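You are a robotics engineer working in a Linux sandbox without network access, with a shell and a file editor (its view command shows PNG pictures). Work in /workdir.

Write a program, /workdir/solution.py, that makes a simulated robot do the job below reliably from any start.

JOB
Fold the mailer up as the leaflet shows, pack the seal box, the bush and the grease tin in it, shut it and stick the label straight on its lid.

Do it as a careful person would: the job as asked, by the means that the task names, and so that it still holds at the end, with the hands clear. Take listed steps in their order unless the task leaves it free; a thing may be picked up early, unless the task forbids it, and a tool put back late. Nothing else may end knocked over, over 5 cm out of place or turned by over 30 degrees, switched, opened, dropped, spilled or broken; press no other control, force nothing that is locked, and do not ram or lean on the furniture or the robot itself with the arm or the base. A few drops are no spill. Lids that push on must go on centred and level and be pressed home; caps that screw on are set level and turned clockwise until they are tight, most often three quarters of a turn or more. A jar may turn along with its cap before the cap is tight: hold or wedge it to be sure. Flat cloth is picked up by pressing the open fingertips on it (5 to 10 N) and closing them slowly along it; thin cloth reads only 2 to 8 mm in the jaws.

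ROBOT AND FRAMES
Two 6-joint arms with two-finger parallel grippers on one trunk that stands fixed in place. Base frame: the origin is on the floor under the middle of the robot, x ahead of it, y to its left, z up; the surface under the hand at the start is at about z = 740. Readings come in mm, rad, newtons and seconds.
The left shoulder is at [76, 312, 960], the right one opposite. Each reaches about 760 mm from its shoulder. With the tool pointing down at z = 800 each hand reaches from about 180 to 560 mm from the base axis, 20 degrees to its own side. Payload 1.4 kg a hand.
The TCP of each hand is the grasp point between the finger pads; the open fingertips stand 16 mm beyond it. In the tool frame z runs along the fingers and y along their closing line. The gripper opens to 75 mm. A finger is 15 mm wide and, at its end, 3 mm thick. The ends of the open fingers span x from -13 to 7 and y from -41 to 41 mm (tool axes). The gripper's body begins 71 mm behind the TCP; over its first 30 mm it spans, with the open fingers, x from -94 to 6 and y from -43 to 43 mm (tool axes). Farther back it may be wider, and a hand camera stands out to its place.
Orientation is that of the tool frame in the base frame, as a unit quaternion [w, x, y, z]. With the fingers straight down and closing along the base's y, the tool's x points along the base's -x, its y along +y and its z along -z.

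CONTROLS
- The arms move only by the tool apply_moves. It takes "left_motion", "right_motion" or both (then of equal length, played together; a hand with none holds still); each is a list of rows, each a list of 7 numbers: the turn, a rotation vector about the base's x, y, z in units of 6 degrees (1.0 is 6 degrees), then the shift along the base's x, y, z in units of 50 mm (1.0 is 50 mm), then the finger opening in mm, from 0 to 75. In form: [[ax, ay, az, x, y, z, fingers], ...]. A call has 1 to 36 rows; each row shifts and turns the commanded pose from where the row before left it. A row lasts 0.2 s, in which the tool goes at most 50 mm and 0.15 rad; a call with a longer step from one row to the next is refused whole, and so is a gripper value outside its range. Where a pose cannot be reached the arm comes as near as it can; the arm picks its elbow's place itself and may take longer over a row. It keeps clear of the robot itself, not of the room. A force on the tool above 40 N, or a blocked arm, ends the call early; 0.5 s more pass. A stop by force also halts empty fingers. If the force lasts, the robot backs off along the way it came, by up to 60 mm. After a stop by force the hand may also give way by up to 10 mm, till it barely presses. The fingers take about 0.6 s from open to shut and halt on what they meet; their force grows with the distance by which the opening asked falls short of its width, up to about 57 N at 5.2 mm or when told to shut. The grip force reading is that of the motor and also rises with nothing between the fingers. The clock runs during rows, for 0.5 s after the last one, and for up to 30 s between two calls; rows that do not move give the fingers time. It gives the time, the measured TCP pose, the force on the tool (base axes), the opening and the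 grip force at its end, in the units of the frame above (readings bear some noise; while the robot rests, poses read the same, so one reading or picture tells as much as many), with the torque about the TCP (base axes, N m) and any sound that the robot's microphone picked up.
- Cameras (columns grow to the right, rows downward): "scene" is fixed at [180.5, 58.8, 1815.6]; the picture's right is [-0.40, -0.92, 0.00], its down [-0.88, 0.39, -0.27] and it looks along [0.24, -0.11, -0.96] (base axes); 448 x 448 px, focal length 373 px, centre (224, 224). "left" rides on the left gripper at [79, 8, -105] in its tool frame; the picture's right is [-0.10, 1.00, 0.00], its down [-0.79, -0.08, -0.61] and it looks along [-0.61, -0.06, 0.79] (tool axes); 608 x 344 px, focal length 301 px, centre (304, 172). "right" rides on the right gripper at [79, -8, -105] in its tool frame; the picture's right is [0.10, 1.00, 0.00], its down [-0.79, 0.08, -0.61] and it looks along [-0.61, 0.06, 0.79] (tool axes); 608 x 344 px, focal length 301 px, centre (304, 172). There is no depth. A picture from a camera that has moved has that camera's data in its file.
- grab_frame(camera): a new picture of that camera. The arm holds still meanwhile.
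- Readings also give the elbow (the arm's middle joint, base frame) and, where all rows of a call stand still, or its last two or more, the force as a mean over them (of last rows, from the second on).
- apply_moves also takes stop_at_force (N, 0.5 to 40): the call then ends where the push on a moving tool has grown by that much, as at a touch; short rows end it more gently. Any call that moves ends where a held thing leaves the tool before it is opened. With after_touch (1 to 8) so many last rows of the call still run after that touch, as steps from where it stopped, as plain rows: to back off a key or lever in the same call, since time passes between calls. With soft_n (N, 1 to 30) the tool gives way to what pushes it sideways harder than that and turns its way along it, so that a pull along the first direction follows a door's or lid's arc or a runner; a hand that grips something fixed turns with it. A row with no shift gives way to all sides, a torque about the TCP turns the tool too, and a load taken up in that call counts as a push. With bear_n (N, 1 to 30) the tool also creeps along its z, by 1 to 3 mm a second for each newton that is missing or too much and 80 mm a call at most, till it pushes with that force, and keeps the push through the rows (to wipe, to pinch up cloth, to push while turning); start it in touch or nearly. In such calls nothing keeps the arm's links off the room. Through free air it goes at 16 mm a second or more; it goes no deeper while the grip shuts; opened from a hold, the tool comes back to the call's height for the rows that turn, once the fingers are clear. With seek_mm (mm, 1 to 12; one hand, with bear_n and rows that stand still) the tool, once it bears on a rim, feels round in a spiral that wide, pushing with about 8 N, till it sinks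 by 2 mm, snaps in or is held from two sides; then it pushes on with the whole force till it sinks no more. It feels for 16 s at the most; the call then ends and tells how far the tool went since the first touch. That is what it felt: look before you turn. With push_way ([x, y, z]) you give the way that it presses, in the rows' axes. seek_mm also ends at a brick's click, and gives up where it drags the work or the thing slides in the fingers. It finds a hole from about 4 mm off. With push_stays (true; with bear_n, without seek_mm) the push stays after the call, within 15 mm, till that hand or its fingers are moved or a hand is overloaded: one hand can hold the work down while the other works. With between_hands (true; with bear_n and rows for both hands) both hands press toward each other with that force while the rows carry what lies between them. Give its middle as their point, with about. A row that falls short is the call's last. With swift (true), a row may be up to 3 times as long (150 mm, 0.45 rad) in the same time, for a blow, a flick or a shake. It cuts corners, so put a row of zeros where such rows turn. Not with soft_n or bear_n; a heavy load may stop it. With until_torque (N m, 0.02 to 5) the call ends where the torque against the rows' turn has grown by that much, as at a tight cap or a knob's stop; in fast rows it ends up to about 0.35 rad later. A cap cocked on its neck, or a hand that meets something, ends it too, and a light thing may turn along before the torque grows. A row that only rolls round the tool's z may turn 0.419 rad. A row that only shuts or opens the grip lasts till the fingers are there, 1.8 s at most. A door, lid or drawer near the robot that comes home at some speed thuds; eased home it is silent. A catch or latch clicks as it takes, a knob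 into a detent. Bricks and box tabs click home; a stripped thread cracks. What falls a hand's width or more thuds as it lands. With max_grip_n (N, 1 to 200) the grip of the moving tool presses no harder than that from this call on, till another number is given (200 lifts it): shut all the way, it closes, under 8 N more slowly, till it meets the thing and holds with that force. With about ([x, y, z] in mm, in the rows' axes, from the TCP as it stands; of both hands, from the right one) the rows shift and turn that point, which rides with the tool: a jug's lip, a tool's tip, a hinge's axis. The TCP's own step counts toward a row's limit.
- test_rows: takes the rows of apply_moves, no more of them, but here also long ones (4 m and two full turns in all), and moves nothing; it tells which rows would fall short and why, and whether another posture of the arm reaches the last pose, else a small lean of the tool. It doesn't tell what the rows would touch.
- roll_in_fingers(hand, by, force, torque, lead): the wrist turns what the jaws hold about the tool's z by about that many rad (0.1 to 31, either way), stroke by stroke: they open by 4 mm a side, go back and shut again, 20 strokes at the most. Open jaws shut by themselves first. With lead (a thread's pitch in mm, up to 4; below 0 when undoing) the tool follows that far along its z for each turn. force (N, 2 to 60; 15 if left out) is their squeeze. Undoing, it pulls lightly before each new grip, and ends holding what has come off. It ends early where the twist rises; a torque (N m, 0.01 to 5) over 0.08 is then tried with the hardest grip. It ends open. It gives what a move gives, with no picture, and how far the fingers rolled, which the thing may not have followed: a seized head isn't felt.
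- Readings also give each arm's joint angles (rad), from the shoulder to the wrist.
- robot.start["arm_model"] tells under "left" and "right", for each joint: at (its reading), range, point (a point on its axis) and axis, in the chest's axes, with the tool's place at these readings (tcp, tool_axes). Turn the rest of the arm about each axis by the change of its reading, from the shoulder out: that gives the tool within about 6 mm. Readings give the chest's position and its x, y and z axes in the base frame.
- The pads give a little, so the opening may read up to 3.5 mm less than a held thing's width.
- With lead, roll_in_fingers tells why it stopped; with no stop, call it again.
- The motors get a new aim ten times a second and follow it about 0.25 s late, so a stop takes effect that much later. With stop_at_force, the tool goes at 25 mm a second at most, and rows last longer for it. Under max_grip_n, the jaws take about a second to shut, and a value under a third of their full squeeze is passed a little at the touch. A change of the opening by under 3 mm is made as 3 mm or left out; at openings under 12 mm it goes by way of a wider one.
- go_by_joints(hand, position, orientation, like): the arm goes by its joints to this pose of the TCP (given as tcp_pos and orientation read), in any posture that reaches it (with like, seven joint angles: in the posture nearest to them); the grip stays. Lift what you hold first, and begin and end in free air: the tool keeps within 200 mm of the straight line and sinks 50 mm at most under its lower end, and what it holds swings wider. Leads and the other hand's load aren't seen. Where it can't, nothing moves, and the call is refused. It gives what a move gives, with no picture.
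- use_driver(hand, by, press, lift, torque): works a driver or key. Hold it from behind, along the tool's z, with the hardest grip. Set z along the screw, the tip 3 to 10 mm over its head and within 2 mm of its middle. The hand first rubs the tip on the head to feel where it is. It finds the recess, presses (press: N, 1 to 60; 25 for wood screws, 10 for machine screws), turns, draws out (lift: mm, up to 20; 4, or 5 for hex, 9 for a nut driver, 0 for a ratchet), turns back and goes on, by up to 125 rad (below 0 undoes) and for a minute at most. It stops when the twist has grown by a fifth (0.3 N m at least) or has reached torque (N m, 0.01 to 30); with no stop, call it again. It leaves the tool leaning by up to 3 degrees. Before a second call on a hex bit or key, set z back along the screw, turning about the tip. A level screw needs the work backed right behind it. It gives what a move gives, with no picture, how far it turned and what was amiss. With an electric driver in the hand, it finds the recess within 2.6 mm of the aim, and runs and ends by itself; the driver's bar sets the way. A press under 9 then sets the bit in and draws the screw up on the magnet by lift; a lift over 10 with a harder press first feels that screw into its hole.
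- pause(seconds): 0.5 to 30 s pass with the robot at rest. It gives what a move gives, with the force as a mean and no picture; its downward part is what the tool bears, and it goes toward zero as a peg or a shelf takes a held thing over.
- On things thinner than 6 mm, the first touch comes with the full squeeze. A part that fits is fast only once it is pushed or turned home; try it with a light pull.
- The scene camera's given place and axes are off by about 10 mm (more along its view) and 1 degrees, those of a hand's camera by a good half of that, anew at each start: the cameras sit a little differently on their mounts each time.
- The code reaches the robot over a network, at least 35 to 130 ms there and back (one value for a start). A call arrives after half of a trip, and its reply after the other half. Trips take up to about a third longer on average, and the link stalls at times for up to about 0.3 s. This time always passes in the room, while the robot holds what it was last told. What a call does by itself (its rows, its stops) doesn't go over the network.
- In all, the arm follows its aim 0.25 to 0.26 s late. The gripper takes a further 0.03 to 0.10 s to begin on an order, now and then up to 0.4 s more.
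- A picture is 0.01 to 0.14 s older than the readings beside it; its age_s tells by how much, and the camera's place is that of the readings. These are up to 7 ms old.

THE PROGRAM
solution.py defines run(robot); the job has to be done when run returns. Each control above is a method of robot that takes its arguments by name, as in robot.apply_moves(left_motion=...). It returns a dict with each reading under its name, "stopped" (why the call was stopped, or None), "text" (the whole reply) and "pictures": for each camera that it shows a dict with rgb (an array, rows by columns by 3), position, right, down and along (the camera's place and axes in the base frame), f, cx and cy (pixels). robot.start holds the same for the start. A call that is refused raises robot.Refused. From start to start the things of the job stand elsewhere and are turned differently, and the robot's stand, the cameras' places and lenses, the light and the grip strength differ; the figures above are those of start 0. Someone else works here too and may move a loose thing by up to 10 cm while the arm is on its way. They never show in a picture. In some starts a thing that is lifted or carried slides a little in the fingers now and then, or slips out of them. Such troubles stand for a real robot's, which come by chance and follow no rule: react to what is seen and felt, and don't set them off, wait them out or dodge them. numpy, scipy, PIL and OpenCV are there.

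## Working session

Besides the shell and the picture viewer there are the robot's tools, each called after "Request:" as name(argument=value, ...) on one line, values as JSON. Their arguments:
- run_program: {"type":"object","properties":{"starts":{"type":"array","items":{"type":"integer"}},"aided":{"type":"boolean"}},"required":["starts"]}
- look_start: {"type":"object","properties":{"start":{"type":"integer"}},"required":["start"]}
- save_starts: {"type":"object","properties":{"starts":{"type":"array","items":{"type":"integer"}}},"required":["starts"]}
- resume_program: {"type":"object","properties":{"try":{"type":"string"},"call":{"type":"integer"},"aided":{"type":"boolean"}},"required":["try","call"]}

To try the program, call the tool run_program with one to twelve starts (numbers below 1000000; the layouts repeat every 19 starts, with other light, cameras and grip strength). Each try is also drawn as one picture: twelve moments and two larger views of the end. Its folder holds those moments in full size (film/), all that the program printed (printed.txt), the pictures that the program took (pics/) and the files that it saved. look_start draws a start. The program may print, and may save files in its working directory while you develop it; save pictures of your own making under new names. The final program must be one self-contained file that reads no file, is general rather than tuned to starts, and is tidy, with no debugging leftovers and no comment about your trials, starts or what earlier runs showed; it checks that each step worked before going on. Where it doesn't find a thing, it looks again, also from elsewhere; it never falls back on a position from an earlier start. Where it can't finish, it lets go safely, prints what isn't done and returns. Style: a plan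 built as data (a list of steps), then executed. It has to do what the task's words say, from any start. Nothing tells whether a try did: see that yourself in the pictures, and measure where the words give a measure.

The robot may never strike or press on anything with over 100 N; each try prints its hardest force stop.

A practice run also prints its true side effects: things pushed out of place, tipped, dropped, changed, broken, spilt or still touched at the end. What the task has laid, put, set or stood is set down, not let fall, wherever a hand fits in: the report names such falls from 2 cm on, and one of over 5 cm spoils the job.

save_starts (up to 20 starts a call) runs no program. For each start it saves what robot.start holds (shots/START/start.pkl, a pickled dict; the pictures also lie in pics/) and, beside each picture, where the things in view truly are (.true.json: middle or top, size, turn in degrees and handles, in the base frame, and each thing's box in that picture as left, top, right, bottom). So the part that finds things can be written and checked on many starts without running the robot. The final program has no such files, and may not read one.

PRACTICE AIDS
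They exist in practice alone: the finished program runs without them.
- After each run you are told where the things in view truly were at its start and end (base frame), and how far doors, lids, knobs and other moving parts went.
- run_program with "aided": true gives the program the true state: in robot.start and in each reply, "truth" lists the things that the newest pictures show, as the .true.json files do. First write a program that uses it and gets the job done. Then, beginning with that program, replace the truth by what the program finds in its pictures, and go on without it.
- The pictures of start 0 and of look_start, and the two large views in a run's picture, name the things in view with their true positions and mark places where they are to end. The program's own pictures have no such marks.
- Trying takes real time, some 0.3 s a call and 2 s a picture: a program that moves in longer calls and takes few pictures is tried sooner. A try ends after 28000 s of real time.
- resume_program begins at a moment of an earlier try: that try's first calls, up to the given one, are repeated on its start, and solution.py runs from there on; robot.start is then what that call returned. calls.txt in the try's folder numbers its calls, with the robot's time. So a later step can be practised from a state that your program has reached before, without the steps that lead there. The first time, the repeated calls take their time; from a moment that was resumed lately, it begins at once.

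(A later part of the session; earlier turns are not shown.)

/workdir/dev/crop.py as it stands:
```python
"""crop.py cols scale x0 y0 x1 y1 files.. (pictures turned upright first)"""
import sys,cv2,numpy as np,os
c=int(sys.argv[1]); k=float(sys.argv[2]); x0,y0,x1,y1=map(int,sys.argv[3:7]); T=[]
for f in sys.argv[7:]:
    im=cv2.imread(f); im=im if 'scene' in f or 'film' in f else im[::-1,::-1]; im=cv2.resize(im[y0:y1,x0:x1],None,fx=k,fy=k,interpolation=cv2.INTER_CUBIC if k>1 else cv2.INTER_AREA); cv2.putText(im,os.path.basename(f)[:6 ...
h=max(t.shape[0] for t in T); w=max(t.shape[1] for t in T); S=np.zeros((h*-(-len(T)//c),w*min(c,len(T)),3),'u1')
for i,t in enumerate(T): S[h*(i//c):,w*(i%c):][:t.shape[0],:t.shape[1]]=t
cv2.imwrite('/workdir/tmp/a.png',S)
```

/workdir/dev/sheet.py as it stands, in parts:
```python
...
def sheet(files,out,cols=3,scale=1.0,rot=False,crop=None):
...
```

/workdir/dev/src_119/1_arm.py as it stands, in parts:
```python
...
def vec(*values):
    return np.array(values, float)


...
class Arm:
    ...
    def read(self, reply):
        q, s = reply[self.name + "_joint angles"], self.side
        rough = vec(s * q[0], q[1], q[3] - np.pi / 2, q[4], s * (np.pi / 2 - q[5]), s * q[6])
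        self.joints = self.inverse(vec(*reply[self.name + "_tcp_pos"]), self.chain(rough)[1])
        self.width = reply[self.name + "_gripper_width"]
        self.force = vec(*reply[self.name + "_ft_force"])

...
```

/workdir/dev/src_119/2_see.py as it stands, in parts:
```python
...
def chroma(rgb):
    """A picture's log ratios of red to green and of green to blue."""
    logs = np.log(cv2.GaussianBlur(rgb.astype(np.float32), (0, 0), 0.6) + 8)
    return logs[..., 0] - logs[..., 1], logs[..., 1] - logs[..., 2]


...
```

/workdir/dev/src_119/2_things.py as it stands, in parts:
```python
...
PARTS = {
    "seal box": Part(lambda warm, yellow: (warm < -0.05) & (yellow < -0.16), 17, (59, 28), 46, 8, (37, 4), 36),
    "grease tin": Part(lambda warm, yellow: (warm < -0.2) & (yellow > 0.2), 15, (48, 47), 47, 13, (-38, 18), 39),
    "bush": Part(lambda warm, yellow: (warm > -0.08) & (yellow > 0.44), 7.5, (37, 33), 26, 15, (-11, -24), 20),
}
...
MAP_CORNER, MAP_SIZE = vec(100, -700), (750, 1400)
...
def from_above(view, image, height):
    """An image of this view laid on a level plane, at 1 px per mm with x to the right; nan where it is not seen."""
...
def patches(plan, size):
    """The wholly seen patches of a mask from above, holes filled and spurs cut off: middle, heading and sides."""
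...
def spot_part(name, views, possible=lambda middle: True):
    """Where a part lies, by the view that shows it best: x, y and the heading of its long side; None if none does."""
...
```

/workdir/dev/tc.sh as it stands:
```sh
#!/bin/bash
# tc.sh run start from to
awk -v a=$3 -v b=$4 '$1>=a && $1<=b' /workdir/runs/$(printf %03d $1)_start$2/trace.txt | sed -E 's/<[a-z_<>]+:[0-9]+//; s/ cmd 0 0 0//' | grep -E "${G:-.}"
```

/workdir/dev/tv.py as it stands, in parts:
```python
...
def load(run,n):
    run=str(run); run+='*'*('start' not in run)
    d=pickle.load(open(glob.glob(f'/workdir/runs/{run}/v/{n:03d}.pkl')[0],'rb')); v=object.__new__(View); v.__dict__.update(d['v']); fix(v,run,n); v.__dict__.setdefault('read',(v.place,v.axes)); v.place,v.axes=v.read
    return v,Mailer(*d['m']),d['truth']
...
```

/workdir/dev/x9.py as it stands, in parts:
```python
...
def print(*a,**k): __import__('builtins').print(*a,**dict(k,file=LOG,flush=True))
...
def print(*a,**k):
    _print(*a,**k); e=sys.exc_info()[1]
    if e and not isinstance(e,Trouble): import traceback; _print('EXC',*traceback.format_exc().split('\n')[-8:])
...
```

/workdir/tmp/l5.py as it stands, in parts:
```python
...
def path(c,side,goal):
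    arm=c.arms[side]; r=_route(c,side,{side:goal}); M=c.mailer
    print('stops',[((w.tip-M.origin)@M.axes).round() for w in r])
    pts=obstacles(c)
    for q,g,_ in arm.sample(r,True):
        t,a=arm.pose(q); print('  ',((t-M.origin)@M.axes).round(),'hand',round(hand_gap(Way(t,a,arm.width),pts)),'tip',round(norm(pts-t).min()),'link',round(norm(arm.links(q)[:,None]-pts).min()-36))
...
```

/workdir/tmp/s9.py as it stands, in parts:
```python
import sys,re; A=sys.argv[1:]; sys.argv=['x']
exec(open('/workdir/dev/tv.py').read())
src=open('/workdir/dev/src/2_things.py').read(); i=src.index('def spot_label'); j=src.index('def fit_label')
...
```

```bash
cd /workdir; grep -n -A45 'shut the lid ok' runs/119_start139/log.txt | cut -c1-190; echo; grep -n -A22 'roll the right inner wall in ok' runs/119_start140/log.txt | cut -c1-190; tail -3 runs/119_start140/log.txt | cut -c1-200
```

```text
128:== call 749 t=1412 shut the lid ok
129-   750 go () [34]
130-   753 label fit [-1.7 -0.3  2.4] 0.98
131-  !! 757 ['stopped in row 2 (right hand): the held thing left the tool; the commanded pose is now the measured one']
132-   761 detour r 3 bring_label 1.8
133-   766 lid fit [ 0.6  1.  -0.8] [-0.  -0.  -0.2] [200. 259.]
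134-   766 label fit [ 8.3 -2.3 -3.2] 0.09
135-   raised in ['sight_label:2128', 'lay_label:2147', 'bring_label:2174', 'attempt:2526', 'attempt:2738', 'carry_out:2550']
136-lay the label on the lid: the label is not in the fingers
137-   782 lid fit [2.7 2.3 0.1] [-0.1 -0.1 -0.7] [367. 447.]
138-   782 label fit [10.1  1.5  0.3] 0.11
139-== call 782 t=1486 lay the label on the lid FAILED
140-   783 go () [34]
141-   786 label fit [7.3 6.1 8.3] 0.64
142-  !! 791 ['stopped in row 10 (right hand): the held thing left the tool; the commanded pose is now the measured one']
143-   793 detour r 3 bring_label 1.7
144-   798 lid fit [ 1.6  1.2 -0.7] [-0.1 -0.  -0.5] [144. 214.]
145-   798 label fit [ -0.4   1.8 -21.3] 0.03
146-   raised in ['sight_label:2128', 'lay_label:2147', 'bring_label:2174', 'attempt:2526', 'attempt:2738', 'carry_out:2550']
147-lay the label on the lid: the label is not in the fingers
148-   814 lid fit [ 2.   2.  -0.1] [-0.1 -0.1 -0.5] [387. 465.]
149-   814 label fit [9.5 1.4 2. ] 0.02
150-== call 814 t=1553 lay the label on the lid FAILED
151-   815 go () [34]
152-   818 label fit [-1.3  0.9  7.1] 0.72
153-   818 detour r 1 bring_label 0.2
154-   823 detour r 3 bring_label 1.5
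155-   828 lid fit [ 0.8  1.7 -0.7] [-0.  -0.1 -0.3] [197. 254.]
156-   828 label fit [7.5 1.2 0.2] 0.05
157-   raised in ['sight_label:2128', 'lay_label:2147', 'bring_label:2174', 'attempt:2526', 'attempt:2738', 'carry_out:2550']
158-lay the label on the lid: the label is not in the fingers
159-   844 lid fit [ 1.9  1.6 -0. ] [-0.1 -0.1 -0.4] [365. 436.]
160-   844 label fit [10.   1.5 -0.1] 0.05
161-== call 844 t=1623 lay the label on the lid FAILED
162-   844 slide [452. 105. -78.] [426.  95. -84.]
163-   844 pressing slide
164-   861 slide [431.  98. -83.] [426.  95. -84.]
165-   861 pressing slide
166-   878 slide [430.  99. -83.] [426.  95. -84.]
167-   878 pressing slide
168-   896 go () [37]
169-   899 label fit [-1.5  0.6  7.2] 0.69
170-   899 detour r 1 bring_label 0.4
171-  !! 904 ['stopped in row 6 (right hand): the held thing left the tool; the commanded pose is now the measured one']
172-   raised in ['bring_label:2173', 'attempt:2526', 'attempt:2738', 'carry_out:2550', 'run:2563', 'run:2760']
173-lay the label on the lid: the lid is out of the label's reach

91:== call 531 t=1008 roll the right inner wall in ok
92-   raised in ['find_part:1918', 'look_at_part:1905', 'pick:1945', 'move_aside:1983', 'move_aside:2745', 'make_room:2420']
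93-raise the left outer wall: the seal box is not to be seen
94-   563 at [412 195 -91] err [ 0.2 -0.7  0. ] share 0.9 fw=-99/87 llw=9/9 low=-99/1 lwt=0/0 liw=0/2 
95-== call 563 t=1055 raise the left outer wall FAILED
96-   raised in ['find_part:1918', 'look_at_part:1905', 'pick:1945', 'move_aside:1983', 'move_aside:2745', 'make_room:2420']
97-raise the left outer wall: the seal box is not to be seen
98-   595 at [412 195 -91] err [ 0.1 -0.5  0. ] share 0.9 fw=-99/87 llw=9/9 low=-99/-1 lwt=0/0 liw=0/7 
99-== call 595 t=1104 raise the left outer wall FAILED
100-   raised in ['find_part:1918', 'look_at_part:1905', 'pick:1945', 'move_aside:1983', 'move_aside:2745', 'make_room:2420']
101-raise the left outer wall: the seal box is not to be seen
102-   627 at [412 195 -91] err [ 0.  -0.5  0.1] share 0.91 fw=-99/87 llw=9/9 low=-99/-3 lwt=0/0 liw=0/11 
103-== call 627 t=1152 raise the left outer wall FAILED
104-   raised in ['find_part:1918', 'look_at_part:1905', 'pick:1945', 'move_aside:1983', 'move_aside:2745', 'make_room:2420']
105-raise the left outer wall: the seal box is not to be seen
106-   659 at [412 195 -91] err [-0.1 -0.7  0. ] share 0.9 fw=-99/87 llw=9/9 low=-99/-3 lwt=0/0 liw=0/9 
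107-== call 659 t=1200 raise the left outer wall FAILED
108-   raised in ['find_part:1918', 'look_at_part:1905', 'pick:1945', 'move_aside:1983', 'move_aside:2745', 'make_room:2420']
109-raise the left outer wall: the seal box is not to be seen
110-   691 at [412 195 -91] err [ 0.  -0.3  0.1] share 0.9 fw=-99/87 llw=9/9 low=-99/-1 lwt=0/0 liw=0/5 
111-== call 691 t=1248 raise the left outer wall FAILED
112-   raised in ['find_part:1918', 'look_at_part:1905', 'pick:1945', 'move_aside:1983', 'move_aside:2745', 'make_room:2420']
113-raise the left outer wall: the seal box is not to be seen
== call 787 t=1393 raise the left outer wall FAILED
   raised in ['carry_out:2553', 'run:2563', 'run:2760', 'run:2666', '<module>:75', '_run_code:88']
Stopped: 8 tries to raise the left outer wall have failed. Not done: raise the left outer wall; roll the left inner wall in; pack the seal box; pack the grease tin; pack the bush; fold the right lid w
```

```bash
cd /workdir; dev/tc.sh 119 139 750 762 | cut -c1-160; cat > tmp/lt.py <<'E'
import sys,glob,pickle,os
run,a,b=sys.argv[1:4]; names=sys.argv[4:]
for f in sorted(glob.glob(f'/workdir/runs/{run}/v/*.pkl'),key=lambda f:int(os.path.basename(f)[:-4])):
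    n=int(os.path.basename(f)[:-4])
    if int(a)<=n<=int(b):
        T=pickle.load(open(f,'rb'))['truth']; s=[(k,T[k]['centre'],T[k]['yaw'],T[k].get('tilt')) for k in names if k in T]
        if s and s!=globals().get('last'): print(n,*s); last=s
E
python3 tmp/lt.py 119_start139 750 905 label 'label feeder' | head -12; head -2 runs/119_start139/log.txt; cd runs/119_start139/v; python3 ../../../dev/crop.py 3 0.9 120 0 520 300 753_right.png 786_right.png 818_right.png; cd /workdir; cat tmp/p1.py; grep -n -A8 'def feeder_points' dev/src/*.py
```

```text
750 travel:11 R at 152 -83 215 err 2 2 0 F 1 -4 -2 w 73 g 0
750 travel:11 L at -150 -85 216 err 0 0 1 F 0 -1 0 w 73 g 0
751 travel:11 L at -303 -102 190 err -2 0 0 F 0 -2 -1 w 0 g 42
752 travel:11 R at 430 -198 162 err -1 -3 -1 F 1 1 1 w 73 g 0
754 travel:11 R at 468 -233 137 err -1 1 1 F 1 0 0 w 26 g 0
755 take_label:7 R at 470 -234 93 err 0 1 1 F 0 0 -1 w 26 g 0
756 take_label:8 R at 452 -224 77 err 4 -3 2 F -3 2 -2 w 26 g 0
757 take_label:9 R at 448 -223 76 err 1 -2 1 F 1 1 -1 w 0 g 44
759 press_anew:11 R at 447 -220 76 err 0 1 1 F 0 0 0 w 0 g 45
759 press_anew:11 L at -302 -103 190 err 0 -1 0 F 0 0 0 w 0 g 42
760 take_label:9 R at 447 -220 76 err 0 1 1 F 0 -1 -1 w 0 g 45
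761 take_label:11 R at 439 -214 135 err -1 2 0 F -3 -1 2 w 0 g 45
762 travel:11 R at 33 -15 181 err 2 3 2 F 0 1 -1 w 0 g 44
753 ('label', [356.0, -367.0, 815.0], -59.0, 0) ('label feeder', [388.0, -348.0, 777.0], -59.0, 0)
766 ('label', [380.0, -345.0, 816.0], -58.0, 0) ('label feeder', [388.0, -348.0, 777.0], -60.0, 0)
798 ('label', [379.0, -343.0, 815.0], -59.0, 0) ('label feeder', [387.0, -346.0, 777.0], -61.0, 0)
off [-6.3  7.7  1.5]
== call 49 t=75 ready
import sys; sys.argv=['x']
exec(open('/workdir/solution.py').read())
from builtins import print
np.set_printoptions(suppress=True,precision=2,linewidth=200)
def st(r,n):
    c=object.__new__(Cell); c.__dict__.update(thaw(pickle.load(open(f'/workdir/runs/{r}/st/{n}.pkl','rb')))); return c
def tg(p): return np.maximum(TRUNK_ZONES[:, 0] - p[:,None], p[:,None] - TRUNK_ZONES[:, 1]).clip(0)
def rep(tag,arm,w):
    q=arm.joints_for(w.tip,w.axes); q=q+arm.wind_up(q,w.load); _,_,P,D=arm.chain(q); L=arm.links(q)
    print(tag,'q',q,'room',round(arm.room(w)),'\n  elbow',P[2].round(),'w1',P[3].round(),'w2',P[4].round(),'D4',D[4],'\n  link gaps',norm(tg(L)).min(1).round(), norm(tg(L)).argmin(1))
if __name__=='__main__':
  c=st('084_start4',640); g=label_grasp(c); print(g, c.label)
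  m,g=flattest(c,label_goal(c.mailer),LID_HEIGHT,*g[:2]); print(m,g)
  a=c.arms[RIGHT]; w=label_way(label_goal(c.mailer),g,65); rep('lay',a,w); w2=withdrawn(raised(w,8),22); rep('clear',a,w2); rep('up',a,raised(w2,45))
  f=c.side(RIGHT); rep('at657',a,w._replace(tip=f.origin+f.turn@vec(22,-42,76)))
  c=st('084_start6',851); g=label_grasp(c); print(g,c.label); a=c.arms[RIGHT]; p=label_way(c.label,g,FEEDER_HEIGHT,26)
  for k in (24,11,0): rep(f'pinch-{k}',a,withdrawn(p,k))
dev/src/2_things.py:132:def feeder_points(label, front):
dev/src/2_things.py-133-    """Points that fill the feeder under a label at this place, from this far along the label on."""
dev/src/2_things.py-134-    points = block(np.arange(-58, 59, 3), np.arange(front, 95, 3), np.arange(FEEDER_HEIGHT, 40, -5))
dev/src/2_things.py-135-    return points @ rz(label[2]).T + (*label[:2], TABLE)
dev/src/2_things.py-136-
dev/src/2_things.py-137-
dev/src/2_things.py-138-class Table:
dev/src/2_things.py-139-    """What is fixed about the work: the table's front edge, all that stands on it, and the robot's trunk."""
dev/src/2_things.py-140-
```

View /workdir/tmp/a.png

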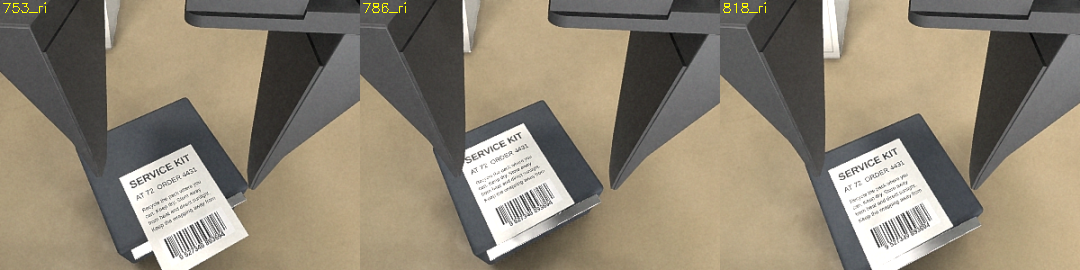

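```bash
cd /workdir; for d in runs/11[249]_start*; do echo -n "${d#runs/} "; grep 'label fit' $d/log.txt | head -4 | sed 's/.*label fit//' | tr -s ' ' | tr '\n' ' '; echo; done | sed 's/_start/./' | cut -c1-130; grep -A14 'shut the lid ok' runs/119_start135/log.txt | cut -c1-150
```

```text
112.100  [-0.8 0.2 1.7] 0.98  [ 6.2 -1.7 -0.4] 0.72  [4. 5.4 0.8] 1.0  [4.2 5.1 0.8] 1.0 
112.101  [-1.7 0.4 2.4] 0.98  [4.5 0.6 4.7] 0.8  [-3.8 -1.4 -1.2] 1.0  [-3.8 -1.2 -1.1] 1.0 
112.102 
112.108  [-2.6 2. -0.2] 0.98  [2.6 8.3 0.5] 0.77  [-0.6 5.2 -0.7] 1.0  [-0.8 5.4 -0.3] 1.0 
112.111  [-1.9 0.6 -3.7] 0.98  [-0.5 0.7 2.4] 0.75  [-3.6 2. -2.2] 1.0  [-3.7 2. -2.2] 1.0 
112.112  [1.5 1.3 2.7] 0.98  [ 9. 1.8 -3. ] 0.17  [9.3 1.6 0.2] 0.05  [1.3 1.1 2.9] 0.98 
112.94  [-0.9 -2. 2.6] 0.97  [1.4 3.6 0.4] 0.75  [ 3.3 -2.4 -1.5] 1.0  [ 3.5 -2.7 -1.2] 1.0 
112.95  [ 0. -0.6 2.8] 0.94  [ 1.3 -6.6 -0.5] 0.72  [ 4.7 5.5 -0.4] 1.0  [ 4.6 5.5 -0.5] 1.0 
112.96  [0.7 0.2 0.3] 0.98  [ 2.8 -3.6 -1.1] 0.77  [-0.5 -0.8 2.3] 1.0  [-0.5 0. 2.5] 1.0 
112.97  [ 1.1 -0.1 1.6] 0.98  [ -2.9 -12.4 -0.1] 0.72  [-1. 6.8 3.5] 1.0  [-1.3 7.8 2.9] 1.0 
112.98  [-1.6 0.4 0.3] 1.0  [-1. 1.7 1.1] 0.72  [-1.1 1.2 0.2] 1.0  [-1. 1.4 0.4] 1.0 
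112.99  [-0.8 0.7 1.5] 0.98  [ 7.3 -3.4 -0.9] 0.78  [1.4 1.4 0.2] 1.0  [ 1.3 1.2 -0.1] 1.0 
114.117  [ 0.8 1.2 -0.2] 0.98  [ 2.4 2.5 -0.2] 0.73  [ 0.6 5.7 -1. ] 1.0  [ 0.6 5.9 -1. ] 1.0 
114.120  [-1.1 -0.9 2.1] 0.98  [14.9 7.3 -4.3] 0.64  [-1.8 4.6 -0.7] 1.0  [-1.7 4.9 -0.3] 1.0 
114.121  [-0.8 -0.7 2.1] 0.98  [ 2.8 2. -1.8] 0.78  [ 0.3 3. -0.7] 1.0  [ 0.4 2.6 -0.6] 1.0 
114.122  [-1.3 0.3 -0.6] 0.98  [1. 0.6 0.1] 0.78  [-1.3 6.5 1. ] 1.0  [-1.4 6.6 0.9] 1.0 
114.123  [-1. 1. 0.6] 0.98  [ 1.7 1.4 -0.3] 0.73  [ 2.3 0.7 -2. ] 1.0  [ 2.2 0.8 -2.2] 1.0 
114.124  [0. 0. 0.] 0.0  [0. 0. 0.] 0.0  [ 0.6 -0.8 -1.4] 0.97  [ 3.5 -0.6 1.2] 0.58 
114.125  [-1.2 0.2 -0.5] 1.0  [4.5 1. 0.9] 0.73  [-3.2 -0. -1.3] 1.0  [-3.1 -0.1 -1.5] 1.0 
114.126  [ 1.7 -1.4 0.1] 0.97  [2.5 0.6 0.5] 0.75 
114.127  [-1.2 -0.2 -0.2] 0.98  [ 3.7 10.6 0.3] 0.72  [ 2.5 3.3 -0.1] 1.0  [ 2.5 3.5 -0.4] 1.0 
114.128  [ 1.4 0.8 -0.8] 0.98  [3.6 2.9 2.6] 0.8  [-1.8 2.4 -2. ] 1.0  [-1.7 2.4 -2. ] 1.0 
114.129  [-0.1 1. 1.8] 0.98  [6. 6.2 0.3] 0.77  [ 0.8 3.5 -0.8] 1.0  [ 1. 3.5 -0.9] 1.0 
114.131 
119.132  [-2. -1. 2.6] 0.98  [4.3 9. 0. ] 0.75  [ 3.6 4.7 -0.6] 1.0  [ 3.7 4.9 -0.8] 1.0 
119.133  [ 0.1 -0.2 -2. ] 0.94  [ 2.8 0.9 -0.7] 0.77  [-1.6 3.4 -2. ] 1.0  [-1.8 3.3 -2.3] 1.0 
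119.134  [-2.6 -1.6 0.7] 0.98  [ 5.2 -3. -1.2] 0.7  [ 2.6 1.8 -1.6] 1.0  [ 2.5 2. -1.8] 1.0 
119.135  [-0.7 0.1 1.4] 0.98  [ 3.7 -0. -1.9] 0.73  [0.2 3.5 5.3] 1.0  [0.2 3.8 5.6] 1.0 
119.136  [-2.1 0.5 0.2] 0.98  [ 5.8 13. -0.8] 0.75  [5. 0.3 0.8] 1.0  [5. 0.6 0.8] 1.0 
119.137  [-1.3 -0.4 1.3] 0.98  [ 6.6 -2.8 -0.4] 0.73  [-0.8 3.8 -1.6] 1.0  [-0.7 3.8 -1.7] 1.0 
119.138  [-1. 0.2 1.2] 0.98  [ 3.4 -1.5 -0.5] 0.72  [ 2. -0.8 -1.6] 1.0  [ 2.1 -0.2 -1.9] 1.0 
119.139  [-1.7 -0.3 2.4] 0.98  [ 8.3 -2.3 -3.2] 0.09  [10.1 1.5 0.3] 0.11  [7.3 6.1 8.3] 0.64 
119.140 
119.141  [ 0.8 0.5 -0.1] 0.98  [ 1.5 -2.6 -0.5] 0.75  [1.9 6.6 1. ] 1.0  [2. 6.6 1.2] 1.0 
119.142  [-2.2 -1.3 0.8] 0.97  [ 6.8 1.8 -0.4] 0.75  [ 0. 0.1 -1.1] 1.0  [ 0.2 0.1 -1.1] 1.0 
119.143  [-1.5 0.7 3.3] 0.98  [4.7 1.2 3. ] 0.78  [-2.9 5.8 -3. ] 1.0  [-2.9 6. -2.8] 1.0 
== call 674 t=1300 shut the lid ok
   675 go () [22]
   678 label fit [-0.7  0.1  1.4] 0.98
   678 detour r 1 bring_label 0.6
   683 detour r 1 bring_label 1.9
   687 lid fit [ 1.2  0.7 -0.4] [-0.  -0.   0.3] [341. 391.]
   687 label fit [ 3.7 -0.  -1.9] 0.73
   703 lid fit [ 0.9  2.4 -0.3] [-0.  -0.1 -1.6] [455. 515.]
   703 label fit [0.2 3.5 5.3] 1.0
== call 703 t=1381 lay the label on the lid ok
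   704 go () [25]
   723 lid fit [-0.   2.2 -0.4] [ 0.  -0.1 -1.9] [464. 518.]
   723 label fit [0.2 3.8 5.6] 1.0
== call 723 t=1434 press the label on straight ok
```

```bash
cd /workdir; python3 tmp/lt.py 119_start140 0 563 'seal box' | head; grep aside runs/119_start140/log.txt | head -5 | cut -c1-120; sed -n 1,82p dev/src/6_pack.py
```

```text
2 ('seal box', [505.0, 410.0, 748.0], -81.0, 0)
382 ('seal box', [489.0, 334.0, 748.0], -81.0, 0)
491 ('seal box', [494.0, 335.0, 748.0], -84.0, 0)
   217 detour l 1 move_aside 0.1
   221 aside grease tin [250. 409.  90.] [300. 520. 180.]
   raised in ['find_part:1918', 'look_at_part:1905', 'pick:1945', 'move_aside:1983', 'move_aside:2745', 'make_room:2420'
   raised in ['find_part:1918', 'look_at_part:1905', 'pick:1945', 'move_aside:1983', 'move_aside:2745', 'make_room:2420'
   raised in ['find_part:1918', 'look_at_part:1905', 'pick:1945', 'move_aside:1983', 'move_aside:2745', 'make_room:2420'


# ---------------------------------------------------------------- the parts

def column(points, top):
    return np.concatenate([np.c_[points, np.full(len(points), TABLE + z)] for z in np.linspace(4, top, 2 + int(top) // 25)])


def part_rim(name, place):
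    """Points round a part's footprint."""
    if name != "seal box":
        return ring(place, PARTS[name].size[1] / 2)
    return place[:2] + (ring(vec(0, 0), 50).clip((-35, -23), (35, 23)) @ rz(place[2])[:2, :2].T)


def obstacles(cell, without=None):
    """Points on the mailer and the loose parts."""
    loose = [column(part_rim(name, place), 18) for name, place in cell.parts.items() if name != without]
    card = cell.mailer.surface(10)
    return np.concatenate(loose + [card[card[:, 2] > TABLE + 6]])


def grasp_at(name, place, heading, lean, tilt=0):
    opening = PARTS[name].width + 22
    height = 3.5 + 7 * abs(sind(lean)) + 0.4 * opening * abs(sind(tilt))
    return Way(vec(*place[:2], TABLE + height), attitude(heading, lean, tilt), opening, pace=12)


def choose_grasp(cell, name, leans, tilts, missed):
    """The hand and the heading, lean and tilt with which it takes a part most freely; None if there is no room.

    Choices that have `missed` the part count for less.
    """
    place, points, options = cell.parts[name], obstacles(cell, name), []
    headings = place[2] % 180 + vec(0, 180) if name == "seal box" else np.arange(45, 316, 15)
    side = LEFT if place[1] > -60 else RIGHT
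    for pose in product(headings, leans, tilts):
        grasp = grasp_at(name, place, *pose)
        room = min(cell.arms[side].room(grasp), cell.arms[side].room(raised(grasp, 45)), 3 * hand_gap(grasp, points),
                   2 * cell.table.gap(hand_points(grasp)), 10 * (hand_points(grasp)[:, 2].min() - TABLE))
        faults = 0.02 * abs(pose[0] - 195) + 0.05 * abs(pose[1] - 20) + abs(pose[2]) + 3 * missed.count((side, pose))
        options += [(min(room, 30) - faults, pose)] * int(room > 6)
    return (side, max(options)[1]) if options else None


def sight_part(cell, name, side):
    """Where this hand's camera sees a part lying on the table; None if it does not."""
    return spot_part(name, [cell.view(side)], lambda middle: cell.table.gap(vec((*middle, TABLE))) > 10)


def look_at_part(cell, name, side, pose):
    """Looks at a part from as steeply above as the arm allows. Tells whether it still lies where it did."""
    place, (heading, lean, tilt) = cell.parts[name], pose
    hovers = [withdrawn(grasp_at(name, place, heading, angle, slant), 85)
              for slant in (tilt, 2 * tilt) for angle in np.linspace(min(lean, 0), lean, 4)]
    cell.travel({side: max(hovers, key=lambda way: min(cell.arms[side].room(way), 10))}, still=1)
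    seen = sight_part(cell, name, side)
    cell.parts[name] = find_part(cell, name) if seen is None else seen
    return seen is not None and norm(seen[:2] - place[:2]) < 25 and (name != "seal box" or abs(wrap(seen[2] - place[2], 180)) < 12)


def find_part(cell, name):
    """Looks for a part all over the table."""
    for side in LEFT, RIGHT:
        for way in lookouts(side)[::-1]:
            if hand_gap(way, obstacles(cell)) > 45:
                cell.travel({side: way}, still=1)
                place = sight_part(cell, name, side)
                if place is not None:
                    return place
    raise Trouble(f"the {name} is not to be seen")


def lift(cell, name, side, pose):
    """Grips a part and lifts it a little. Tells whether it has come along."""
    place, (heading, lean, tilt) = cell.parts[name], pose
    grasp = grasp_at(name, place, heading + wrap(place[2] - heading, 180) * (name == "seal box"), lean, tilt)
    cell.move({side: [raised(grasp, 30, 20)]}, free=True)
    cell.move({side: [raised(grasp, 28), grasp]}, still=1)
    cell.move({side: [grasp._replace(grip=0)]}, still=8, grip_force=PARTS[name].force)
    cell.held_part = side, name, grasp
    if cell.grips(side, name):
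```

```bash
cd /workdir/runs/119_start140/v; ls | awk -F_ '$1>=532 && $1<=556' | grep png | tr '\n' ' '; python3 ../../../dev/crop.py 2 0.8 0 0 608 344 $(ls | awk -F_ '$1>=532 && $1<=556' | grep left.png | head -4); cd /workdir; python3 - <<'E'
import glob,pickle,os
for f in sorted(glob.glob('/workdir/runs/119_start140/v/*.pkl'),key=lambda f:int(os.path.basename(f)[:-4])):
    n=int(os.path.basename(f)[:-4]); T=pickle.load(open(f,'rb'))['truth']
    if 300<n<390 and 'seal box' in T: print(n,T['seal box']['centre'],T.get('mailer',{}).get('centre'),end='; ')
E
grep -E '^ +3[3-8][0-9] |== call 3' runs/119_start140/log.txt | cut -c1-100
```

```text
534_left.png 536_left.png 538_left.png 540_left.png 542_left.png 544_right.png 546_right.png 548_right.png 550_right.png 308 [505.0, 410.0, 748.0] [336.0, 187.0, 741.0]; 309 [505.0, 410.0, 748.0] [336.0, 187.0, 741.0]; 311 [505.0, 410.0, 748.0] [336.0, 187.0, 741.0]; 312 [505.0, 410.0, 748.0] [336.0, 187.0, 741.0]; 313 [505.0, 410.0, 748.0] [336.0, 187.0, 741.0]; 329 [505.0, 410.0, 748.0] [336.0, 187.0, 741.0]; 330 [505.0, 410.0, 748.0] [336.0, 187.0, 741.0]; 332 [505.0, 410.0, 748.0] [336.0, 187.0, 741.0]; 333 [505.0, 410.0, 748.0] [336.0, 187.0, 741.0]; 334 [505.0, 410.0, 748.0] [336.0, 187.0, 741.0]; 346 [505.0, 410.0, 748.0] [393.0, 152.0, 742.0]; 347 [505.0, 410.0, 748.0] [393.0, 152.0, 742.0]; 349 [505.0, 410.0, 748.0] [393.0, 152.0, 742.0]; 350 [505.0, 410.0, 748.0] [393.0, 152.0, 742.0]; 351 [505.0, 410.0, 748.0] [393.0, 152.0, 742.0]; 367 [505.0, 410.0, 748.0] [393.0, 153.0, 741.0]; 368 [505.0, 410.0, 748.0] [393.0, 153.0, 741.0]; 370 [505.0, 410.0, 748.0] [393.0, 153.0, 741.0]; 371 [505.0, 410.0, 748.0] [393.0, 153.0, 741.0]; 372 [505.0, 410.0, 748.0] [393.0, 153.0, 741.0]; 375 [505.0, 410.0, 748.0] [393.0, 153.0, 741.0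]; 382 [489.0, 334.0, 748.0] [393.0, 153.0, 741.0]; 384 [489.0, 334.0, 748.0] [393.0, 153.0, 741.0]; 386 [489.0, 334.0, 748.0] [393.0, 153.0, 741.0]; 388 [489.0, 334.0, 748.0] [393.0, 153.0, 741.0]; == call 313 t=597 fold the right back ear in ok
   334 at [336 187 -80] err [ 1.4 -0.3 -0.5] share 0.96 fw=-99/58 rfe=94/96 
== call 334 t=638 fold the right front ear in ok
   334 slide [345. 187. -80.] [414. 140. -78.]
   334 pressing slide
   335 detour l 1 slide_by_pressing 1.1
   351 at [393 152 -78] err [ 0.4 -0.3 -0.2] share 0.95  
   352 go (-1,) [21]
   372 at [393 153 -78] err [ 0.7 -1.7 -0.3] share 0.94 bw=-99/64 rbe=90/91 lbe=99/99 
== call 372 t=708 fold the left back ear in ok
```

View /workdir/tmp/a.png

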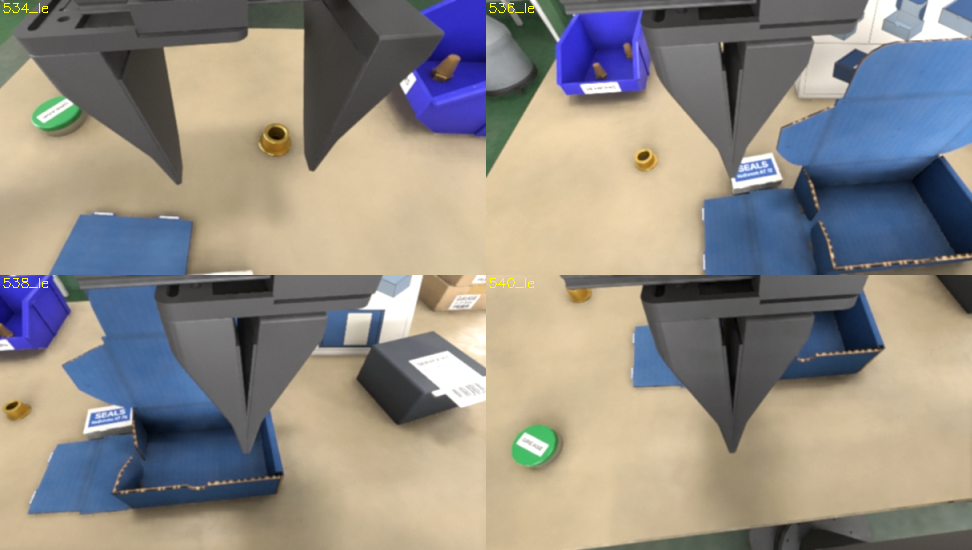

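```bash
cd /workdir; cat > tmp/s8.py <<'E'
import sys,re; A=sys.argv[1:]; sys.argv=['x']
exec(open('/workdir/dev/tv.py').read())
S=[]
for n in 536,538:
    v,m,T=load('119_start140',n); part=PARTS['seal box']
    plan=from_above(v, part.colour(*chroma(v.rgb)), part.height); print(n,list(patches(plan,part.size)),spot_part('seal box',[v]))
    x,y=(vec(503,336)-MAP_CORNER).astype(int); c=lambda p:p[y-70:y+70,x-70:x+70]
    S+=[np.dstack([np.nan_to_num(c(from_above(v,v.rgb[...,k],17))) for k in range(3)]).astype('u1'),np.dstack([np.nan_to_num(c(plan),nan=.5)*255]*3).astype('u1')]
sheet(S,4,scale=1.8)
E
OMP_NUM_THREADS=1 python3 tmp/s8.py; sed -n '/^def pick/,$p' dev/src/6_pack.py
```

```text
536 [] None
538 [] None
def pick(cell, name, leans, tilts=(0,)):
    """Takes a part off the table. Returns the hand with its heading, lean and tilt, or None if there is no room."""
    missed = []
    for _ in range(8):
        choice = choose_grasp(cell, name, leans, tilts, missed)
        if choice is None:
            return None
        cell.park(-choice[0])
        if look_at_part(cell, name, *choice):
            if lift(cell, name, *choice):
                del cell.parts[name]
                return choice
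            missed.append(choice)
    raise Trouble(f"the {name} is not to be got hold of")


def set_down(cell, side, way, height):
    """Lowers what a hand holds from this height till it stands, lets go and rises again."""
    arm = cell.arms[side]
    held = way._replace(grip=0)
    cell.move({side: [raised(held, height, 20)]}, free=True)
    cell.move({side: [raised(held, height - 2), raised(held, 12, 10), raised(held, -2, 4)]}, still=1)
    cell.held_part = None
    loose = raised(way, -1, 10)._replace(grip=arm.width + 9)
    cell.move({side: [loose] * 4 + [raised(loose, 25, 10), raised(loose, height + 15, 20)]}, grip_force=200)


def put_in(cell, name, side=LEFT):
    """Sets the held part down in its place in the mailer."""
    part = PARTS[name]
    height = grasp_at(name, (0, 0), 0, part.lean).tip[2] - TABLE + CARD

    def target(frame, v=part.place[1]):
        return frame.way((part.place[0] * frame.sign, v, height), attitude(-90, part.lean), 0)

    cell.travel({side: raised(target(cell.side(side), -25), 125)}, still=1)
    if cell.grips(side, name):
        set_down(cell, side, target(cell.aim(side)), 78)


def distance_to(spots, points):
    return norm(spots[:, None, :2] - points[:, :2]).min(1, initial=500)


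def move_aside(cell, name):
    """Moves a part to where it is out of the way and easy to take for packing."""
    choice = pick(cell, name, range(-40, 51, 15), (0, -7, 7, -11, 11))
    if choice is None:
        raise Trouble(f"there is no room to take the {name}")
    side, (_, lean, tilt) = choice
    arm, spots = cell.arms[side], block(np.arange(260, 561, 20), -side * np.arange(160, 581, 20), (TABLE,))
    rooms = np.min([distance_to(spots, cell.keep_clear) - 55, distance_to(spots, obstacles(cell)) - 60,
                    cell.table.gap(spots[:, None]) - 55, cell.table.behind_edge(spots) - 60], 0)
    merits, options = rooms.clip(max=30) - 0.03 * norm(spots[:, :2] - (430, -330 * side)), []
    for k, heading in product(np.argsort(-merits)[:120], 180 - side * vec(0, 25)):
        room = min(arm.room(raised(grasp_at(name, spots[k], heading, *pose), height))
                   for pose in ((lean, tilt), (PARTS[name].lean, 0)) for height in (0, 60))
        options.append((merits[k] + 3 * min(room, 20), *spots[k, :2], heading))
    place = vec(*max(options)[1:])
    way = grasp_at(name, place, place[2], lean, tilt)._replace(grip=0)
    cell.travel({side: raised(way, 40, 25)}, still=1)
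    if cell.grips(side, name):
        set_down(cell, side, way, 30)
    else:
        place = find_part(cell, name)
    cell.parts[name] = place


def pack(cell, name):
    for _ in range(3):
        choice = pick(cell, name, (PARTS[name].lean,))
        if choice:
            return put_in(cell, name, choice[0])
        move_aside(cell, name)


def packed(cell, name):
    """Whether the part is seen in the mailer. If it has got lost on its way there, it is looked for."""
    if sum(area_inside(name, cell.mailer, view) for view in cell.views) > 0.45 * PARTS[name].width ** 2:
        cell.parts.pop(name, None)
    elif name not in cell.parts:
        place = find_part(cell, name)
        if (np.abs((place - cell.mailer.place)[:2] @ cell.mailer.axes[:2, :2]) > (85, 54)).any():
            cell.parts[name] = place
    return name not in cell.parts
```

View /workdir/tmp/a.png

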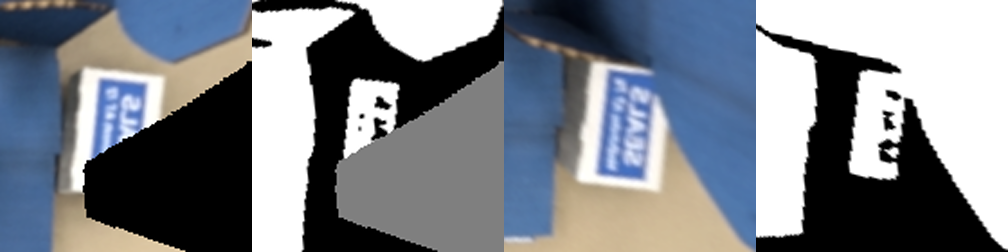

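```bash
cd /workdir; cat > tmp/mv.py <<'E'
import sys,glob,pickle,os,numpy as np
for r in sys.argv[1:]:
  for d in sorted(glob.glob(f'runs/{r}_start*')):
    last={}; out=[]
    for f in sorted(glob.glob(d+'/v/*.pkl'),key=lambda f:int(os.path.basename(f)[:-4])):
        n=int(os.path.basename(f)[:-4]); T=pickle.load(open(f,'rb'))['truth']
        for k in ('seal box','bush','grease tin','label feeder'):
            if k in T:
                p=np.array([*T[k]['centre'],T[k]['yaw']])
                if k in last:
                    e=p-last[k]
                    if 15<np.hypot(*e[:2])<115 and abs(e[2])<1.5: out.append(f'{k}@{n} {e[[0,1,3]].astype(int)}')
                last[k]=p
    if out: print(d[5:],*out)
E
python3 tmp/mv.py 111 112 114 119 | cut -c1-220; sed -n '/^def make_room/,$p' dev/src/8_place.py; grep -n 'cell.parts\|self.parts' dev/src/8_place.py dev/src/5_lid.py
```

```text
111_start60 bush@549 [34 41  1] grease tin@617 [-16   0  10]
111_start64 seal box@619 [-18 -63 338] bush@619 [  4 -55 -23] grease tin@619 [  7 -73 -22] seal box@667 [  57   71 -329] bush@667 [29 58 31] grease tin@667 [22 84 32]
111_start65 bush@72 [70 64 11] seal box@610 [  18   56 -341] bush@610 [ 3 48 18] grease tin@610 [-5 60 19]
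111_start69 seal box@613 [ 10 108  18] bush@613 [-4 99 18] grease tin@613 [-12 111  18]
111_start78 seal box@63 [56 82  1] grease tin@74 [-22 103   9] bush@565 [-18  -6   9] grease tin@565 [-22   0   9]
111_start82 seal box@591 [ 25 -23  -1] grease tin@591 [ 23 -22   0] seal box@811 [-13 -21  -8] grease tin@811 [ -5 -23  -7]
111_start86 bush@83 [11 80 11] seal box@657 [ -22   -8 -349] bush@657 [-30 -14  11] grease tin@657 [-35  -7  11]
111_start87 grease tin@113 [-1 59 10] grease tin@261 [ 9 16  6] grease tin@576 [ 39 -34 -11] seal box@591 [ -3 -24 353] seal box@679 [ -15  -79 -347] bush@679 [-25 -84  13] grease tin@679 [-31 -76  13]
111_start90 bush@81 [-27  61   1] seal box@586 [-16  12  12] bush@586 [-25   5  11] grease tin@586 [-30  13  11]
111_start91 seal box@674 [ -23    2 -349] bush@674 [-32  -3  10] grease tin@674 [-35   5  11] seal box@766 [-28  -4   1] bush@766 [-29  -5   1] grease tin@766 [-30  -4   1] seal box@779 [29 40  0] bush@779 [29 41  0] gre
112_start100 bush@478 [ 73 -52 359] seal box@505 [29  2 -7] bush@505 [34  5 -7] grease tin@505 [37  0 -7] seal box@647 [-45  -9   0] bush@647 [-46  -7   1] grease tin@647 [-47  -7   0] seal box@660 [ 28 -22   2] bush@660
112_start101 seal box@626 [ 37 -29   1] bush@626 [ 33 -29   3] grease tin@626 [ 31 -28   3] seal box@674 [-15 -31  10] bush@674 [-23 -37  10] grease tin@674 [-27 -30   9]
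112_start108 seal box@589 [ 29 -29 351] bush@589 [ 37 -24  -9] grease tin@589 [ 39 -31  -8] bush@637 [-27 -19  18] grease tin@637 [-33  -5  18]
112_start111 seal box@59 [62 -2 -6] bush@608 [-14   8   9] grease tin@608 [-21  13   9] seal box@700 [-55 -10  -1] bush@700 [-54 -10  -1] grease tin@700 [-54 -11  -1] seal box@713 [ 46 -25   4] bush@713 [ 39 -27   6] gre
112_start95 bush@81 [28 81 -4] seal box@616 [  42   80 -332] bush@616 [17 69 29] grease tin@616 [ 8 91 29]
112_start96 seal box@63 [ 44  34 -21] grease tin@480 [-67  29  -5] seal box@583 [29 29 21] bush@583 [12 17 21] grease tin@583 [ 5 34 22]
112_start97 grease tin@74 [ 16 102   9] seal box@563 [ -15    8 -347] bush@563 [-24  -1  12] grease tin@563 [-29   7  13]
112_start98 grease tin@662 [-20   6  12] seal box@756 [-48 -14   1] bush@756 [-49 -12   0] grease tin@756 [-50 -11   0] seal box@769 [ 35 -23   0] bush@769 [ 34 -24   0] grease tin@769 [ 34 -23   1]
112_start99 seal box@557 [ 7 62 15] bush@557 [-3 51 14] grease tin@557 [-13  63  16]
114_start117 seal box@634 [15 10 16] seal box@726 [-43 -10   0] bush@726 [-42 -10   0] grease tin@726 [-42  -9   0] seal box@739 [42 46  1] bush@739 [35 42  3] grease tin@739 [33 43  3]
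114_start120 bush@649 [-14 -16  10] grease tin@649 [-17 -10  10]
114_start121 seal box@342 [ 47 -33 -74] seal box@614 [  9 -26 349] bush@614 [ 18 -21 -10] grease tin@614 [ 22 -28 -11] bush@662 [-14  -7  17] grease tin@662 [-22   5  17]
114_start122 seal box@640 [  15   59 -344] bush@640 [ 2 51 16] grease tin@640 [-5 62 16]
114_start123 seal box@59 [66  6  8] seal box@77 [-75  70  66] seal box@568 [27 17 22] grease tin@568 [   1   23 -338]
114_start124 seal box@575 [ -17    8 -348] bush@575 [-27   1  12] grease tin@575 [-32   9  12]
114_start125 seal box@556 [ -39  -68 -343] bush@556 [-47 -72  13] grease tin@556 [-59 -66  15] seal box@650 [-55 -16   1] bush@650 [-55 -16   0] grease tin@650 [-56 -16   0] seal box@663 [ 72 -25  -4] bush@663 [ 69 -23  
114_start126 bush@601 [ -6 107  18]
114_start127 seal box@594 [ -16  -25 -348] bush@594 [-26 -31  12] grease tin@594 [-32 -23  13]
114_start128 seal box@618 [-15   2  10] bush@618 [-20  -3   9] grease tin@618 [-28   4  10]
114_start129 seal box@588 [ -15    3 -350] bush@588 [-23  -3  11] grease tin@588 [-27   4  11]
119_start132 grease tin@63 [-80 -34  -3] grease tin@84 [ 48 -10  -3] bush@657 [-17  -2  11] grease tin@657 [-22   5  11]
119_start133 seal box@120 [ 1 59 -1] bush@638 [15 -5 -2] grease tin@638 [16 -6 -2] seal box@686 [   2   35 -341] bush@686 [ -12   25 -342] grease tin@686 [-20  38  19]
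119_start134 seal box@63 [ 46  73 -21] grease tin@550 [-21   8  18]
119_start135 seal box@63 [58 83  1] grease tin@74 [-23 103   9] bush@566 [-16  -5  10] grease tin@566 [-21   3  10]
119_start136 grease tin@622 [-17   7  10]
119_start137 seal box@509 [ 3 50 16] bush@509 [-10  42  15] grease tin@509 [-16  53  16]
119_start138 seal box@530 [11 14 17] grease tin@530 [-11  18  17]
119_start139 seal box@593 [ 33 -27  -3] bush@593 [ 36 -26  -3] grease tin@593 [ 37 -28  -2] seal box@641 [ -3 -15  11] bush@641 [-10 -20  10] grease tin@641 [-15 -14  10]
119_start140 seal box@382 [-16 -76   0]
119_start141 seal box@640 [  14   58 -342] bush@640 [-1 47 18] grease tin@640 [-8 61 18]
119_start142 seal box@63 [-15  72  74] grease tin@70 [-43  58  -2] seal box@566 [21 19 21] grease tin@566 [  -4   26 -338]
119_start143 bush@63 [13 82 11] grease tin@516 [58 44  3] seal box@598 [ -21    1 -349] bush@598 [-30  -6  12] grease tin@598 [-36   2  11]
def make_room(cell, steps):
    """Clears the parts away and slides the mailer till the first of these steps can be done. Returns its arguments."""
    slides = 0
    for _ in range(12):
        chosen = schedule(cell, steps, slides)
        place, needs = chosen[0]
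        card = (cell.mailer.surface(14) - cell.mailer.origin) @ cell.mailer.axes
        swept = np.concatenate([*placed(np.linspace(cell.mailer.place, place, 6), card)[0]]
                               + [placed(spot[None], later.space)[0][0] for spot, later in chosen])
        cell.keep_clear = thinned(swept[swept[:, 2] < TABLE + 28], 2)
        in_the_way = [name for name, spot in cell.parts.items()
                      if distance_to(part_rim(name, spot), cell.keep_clear).min() < 16]
        if in_the_way and steps[0].action is not pack:
            move_aside(cell, in_the_way[0])
        elif (place != cell.mailer.place).any():
            slide(cell, place)
            slides += 1
        else:
            cell.home()
            return needs.arguments
    raise Trouble("the mailer does not go where there is room for the step")
dev/src/8_place.py:225:        in_the_way = [name for name, spot in cell.parts.items()
```

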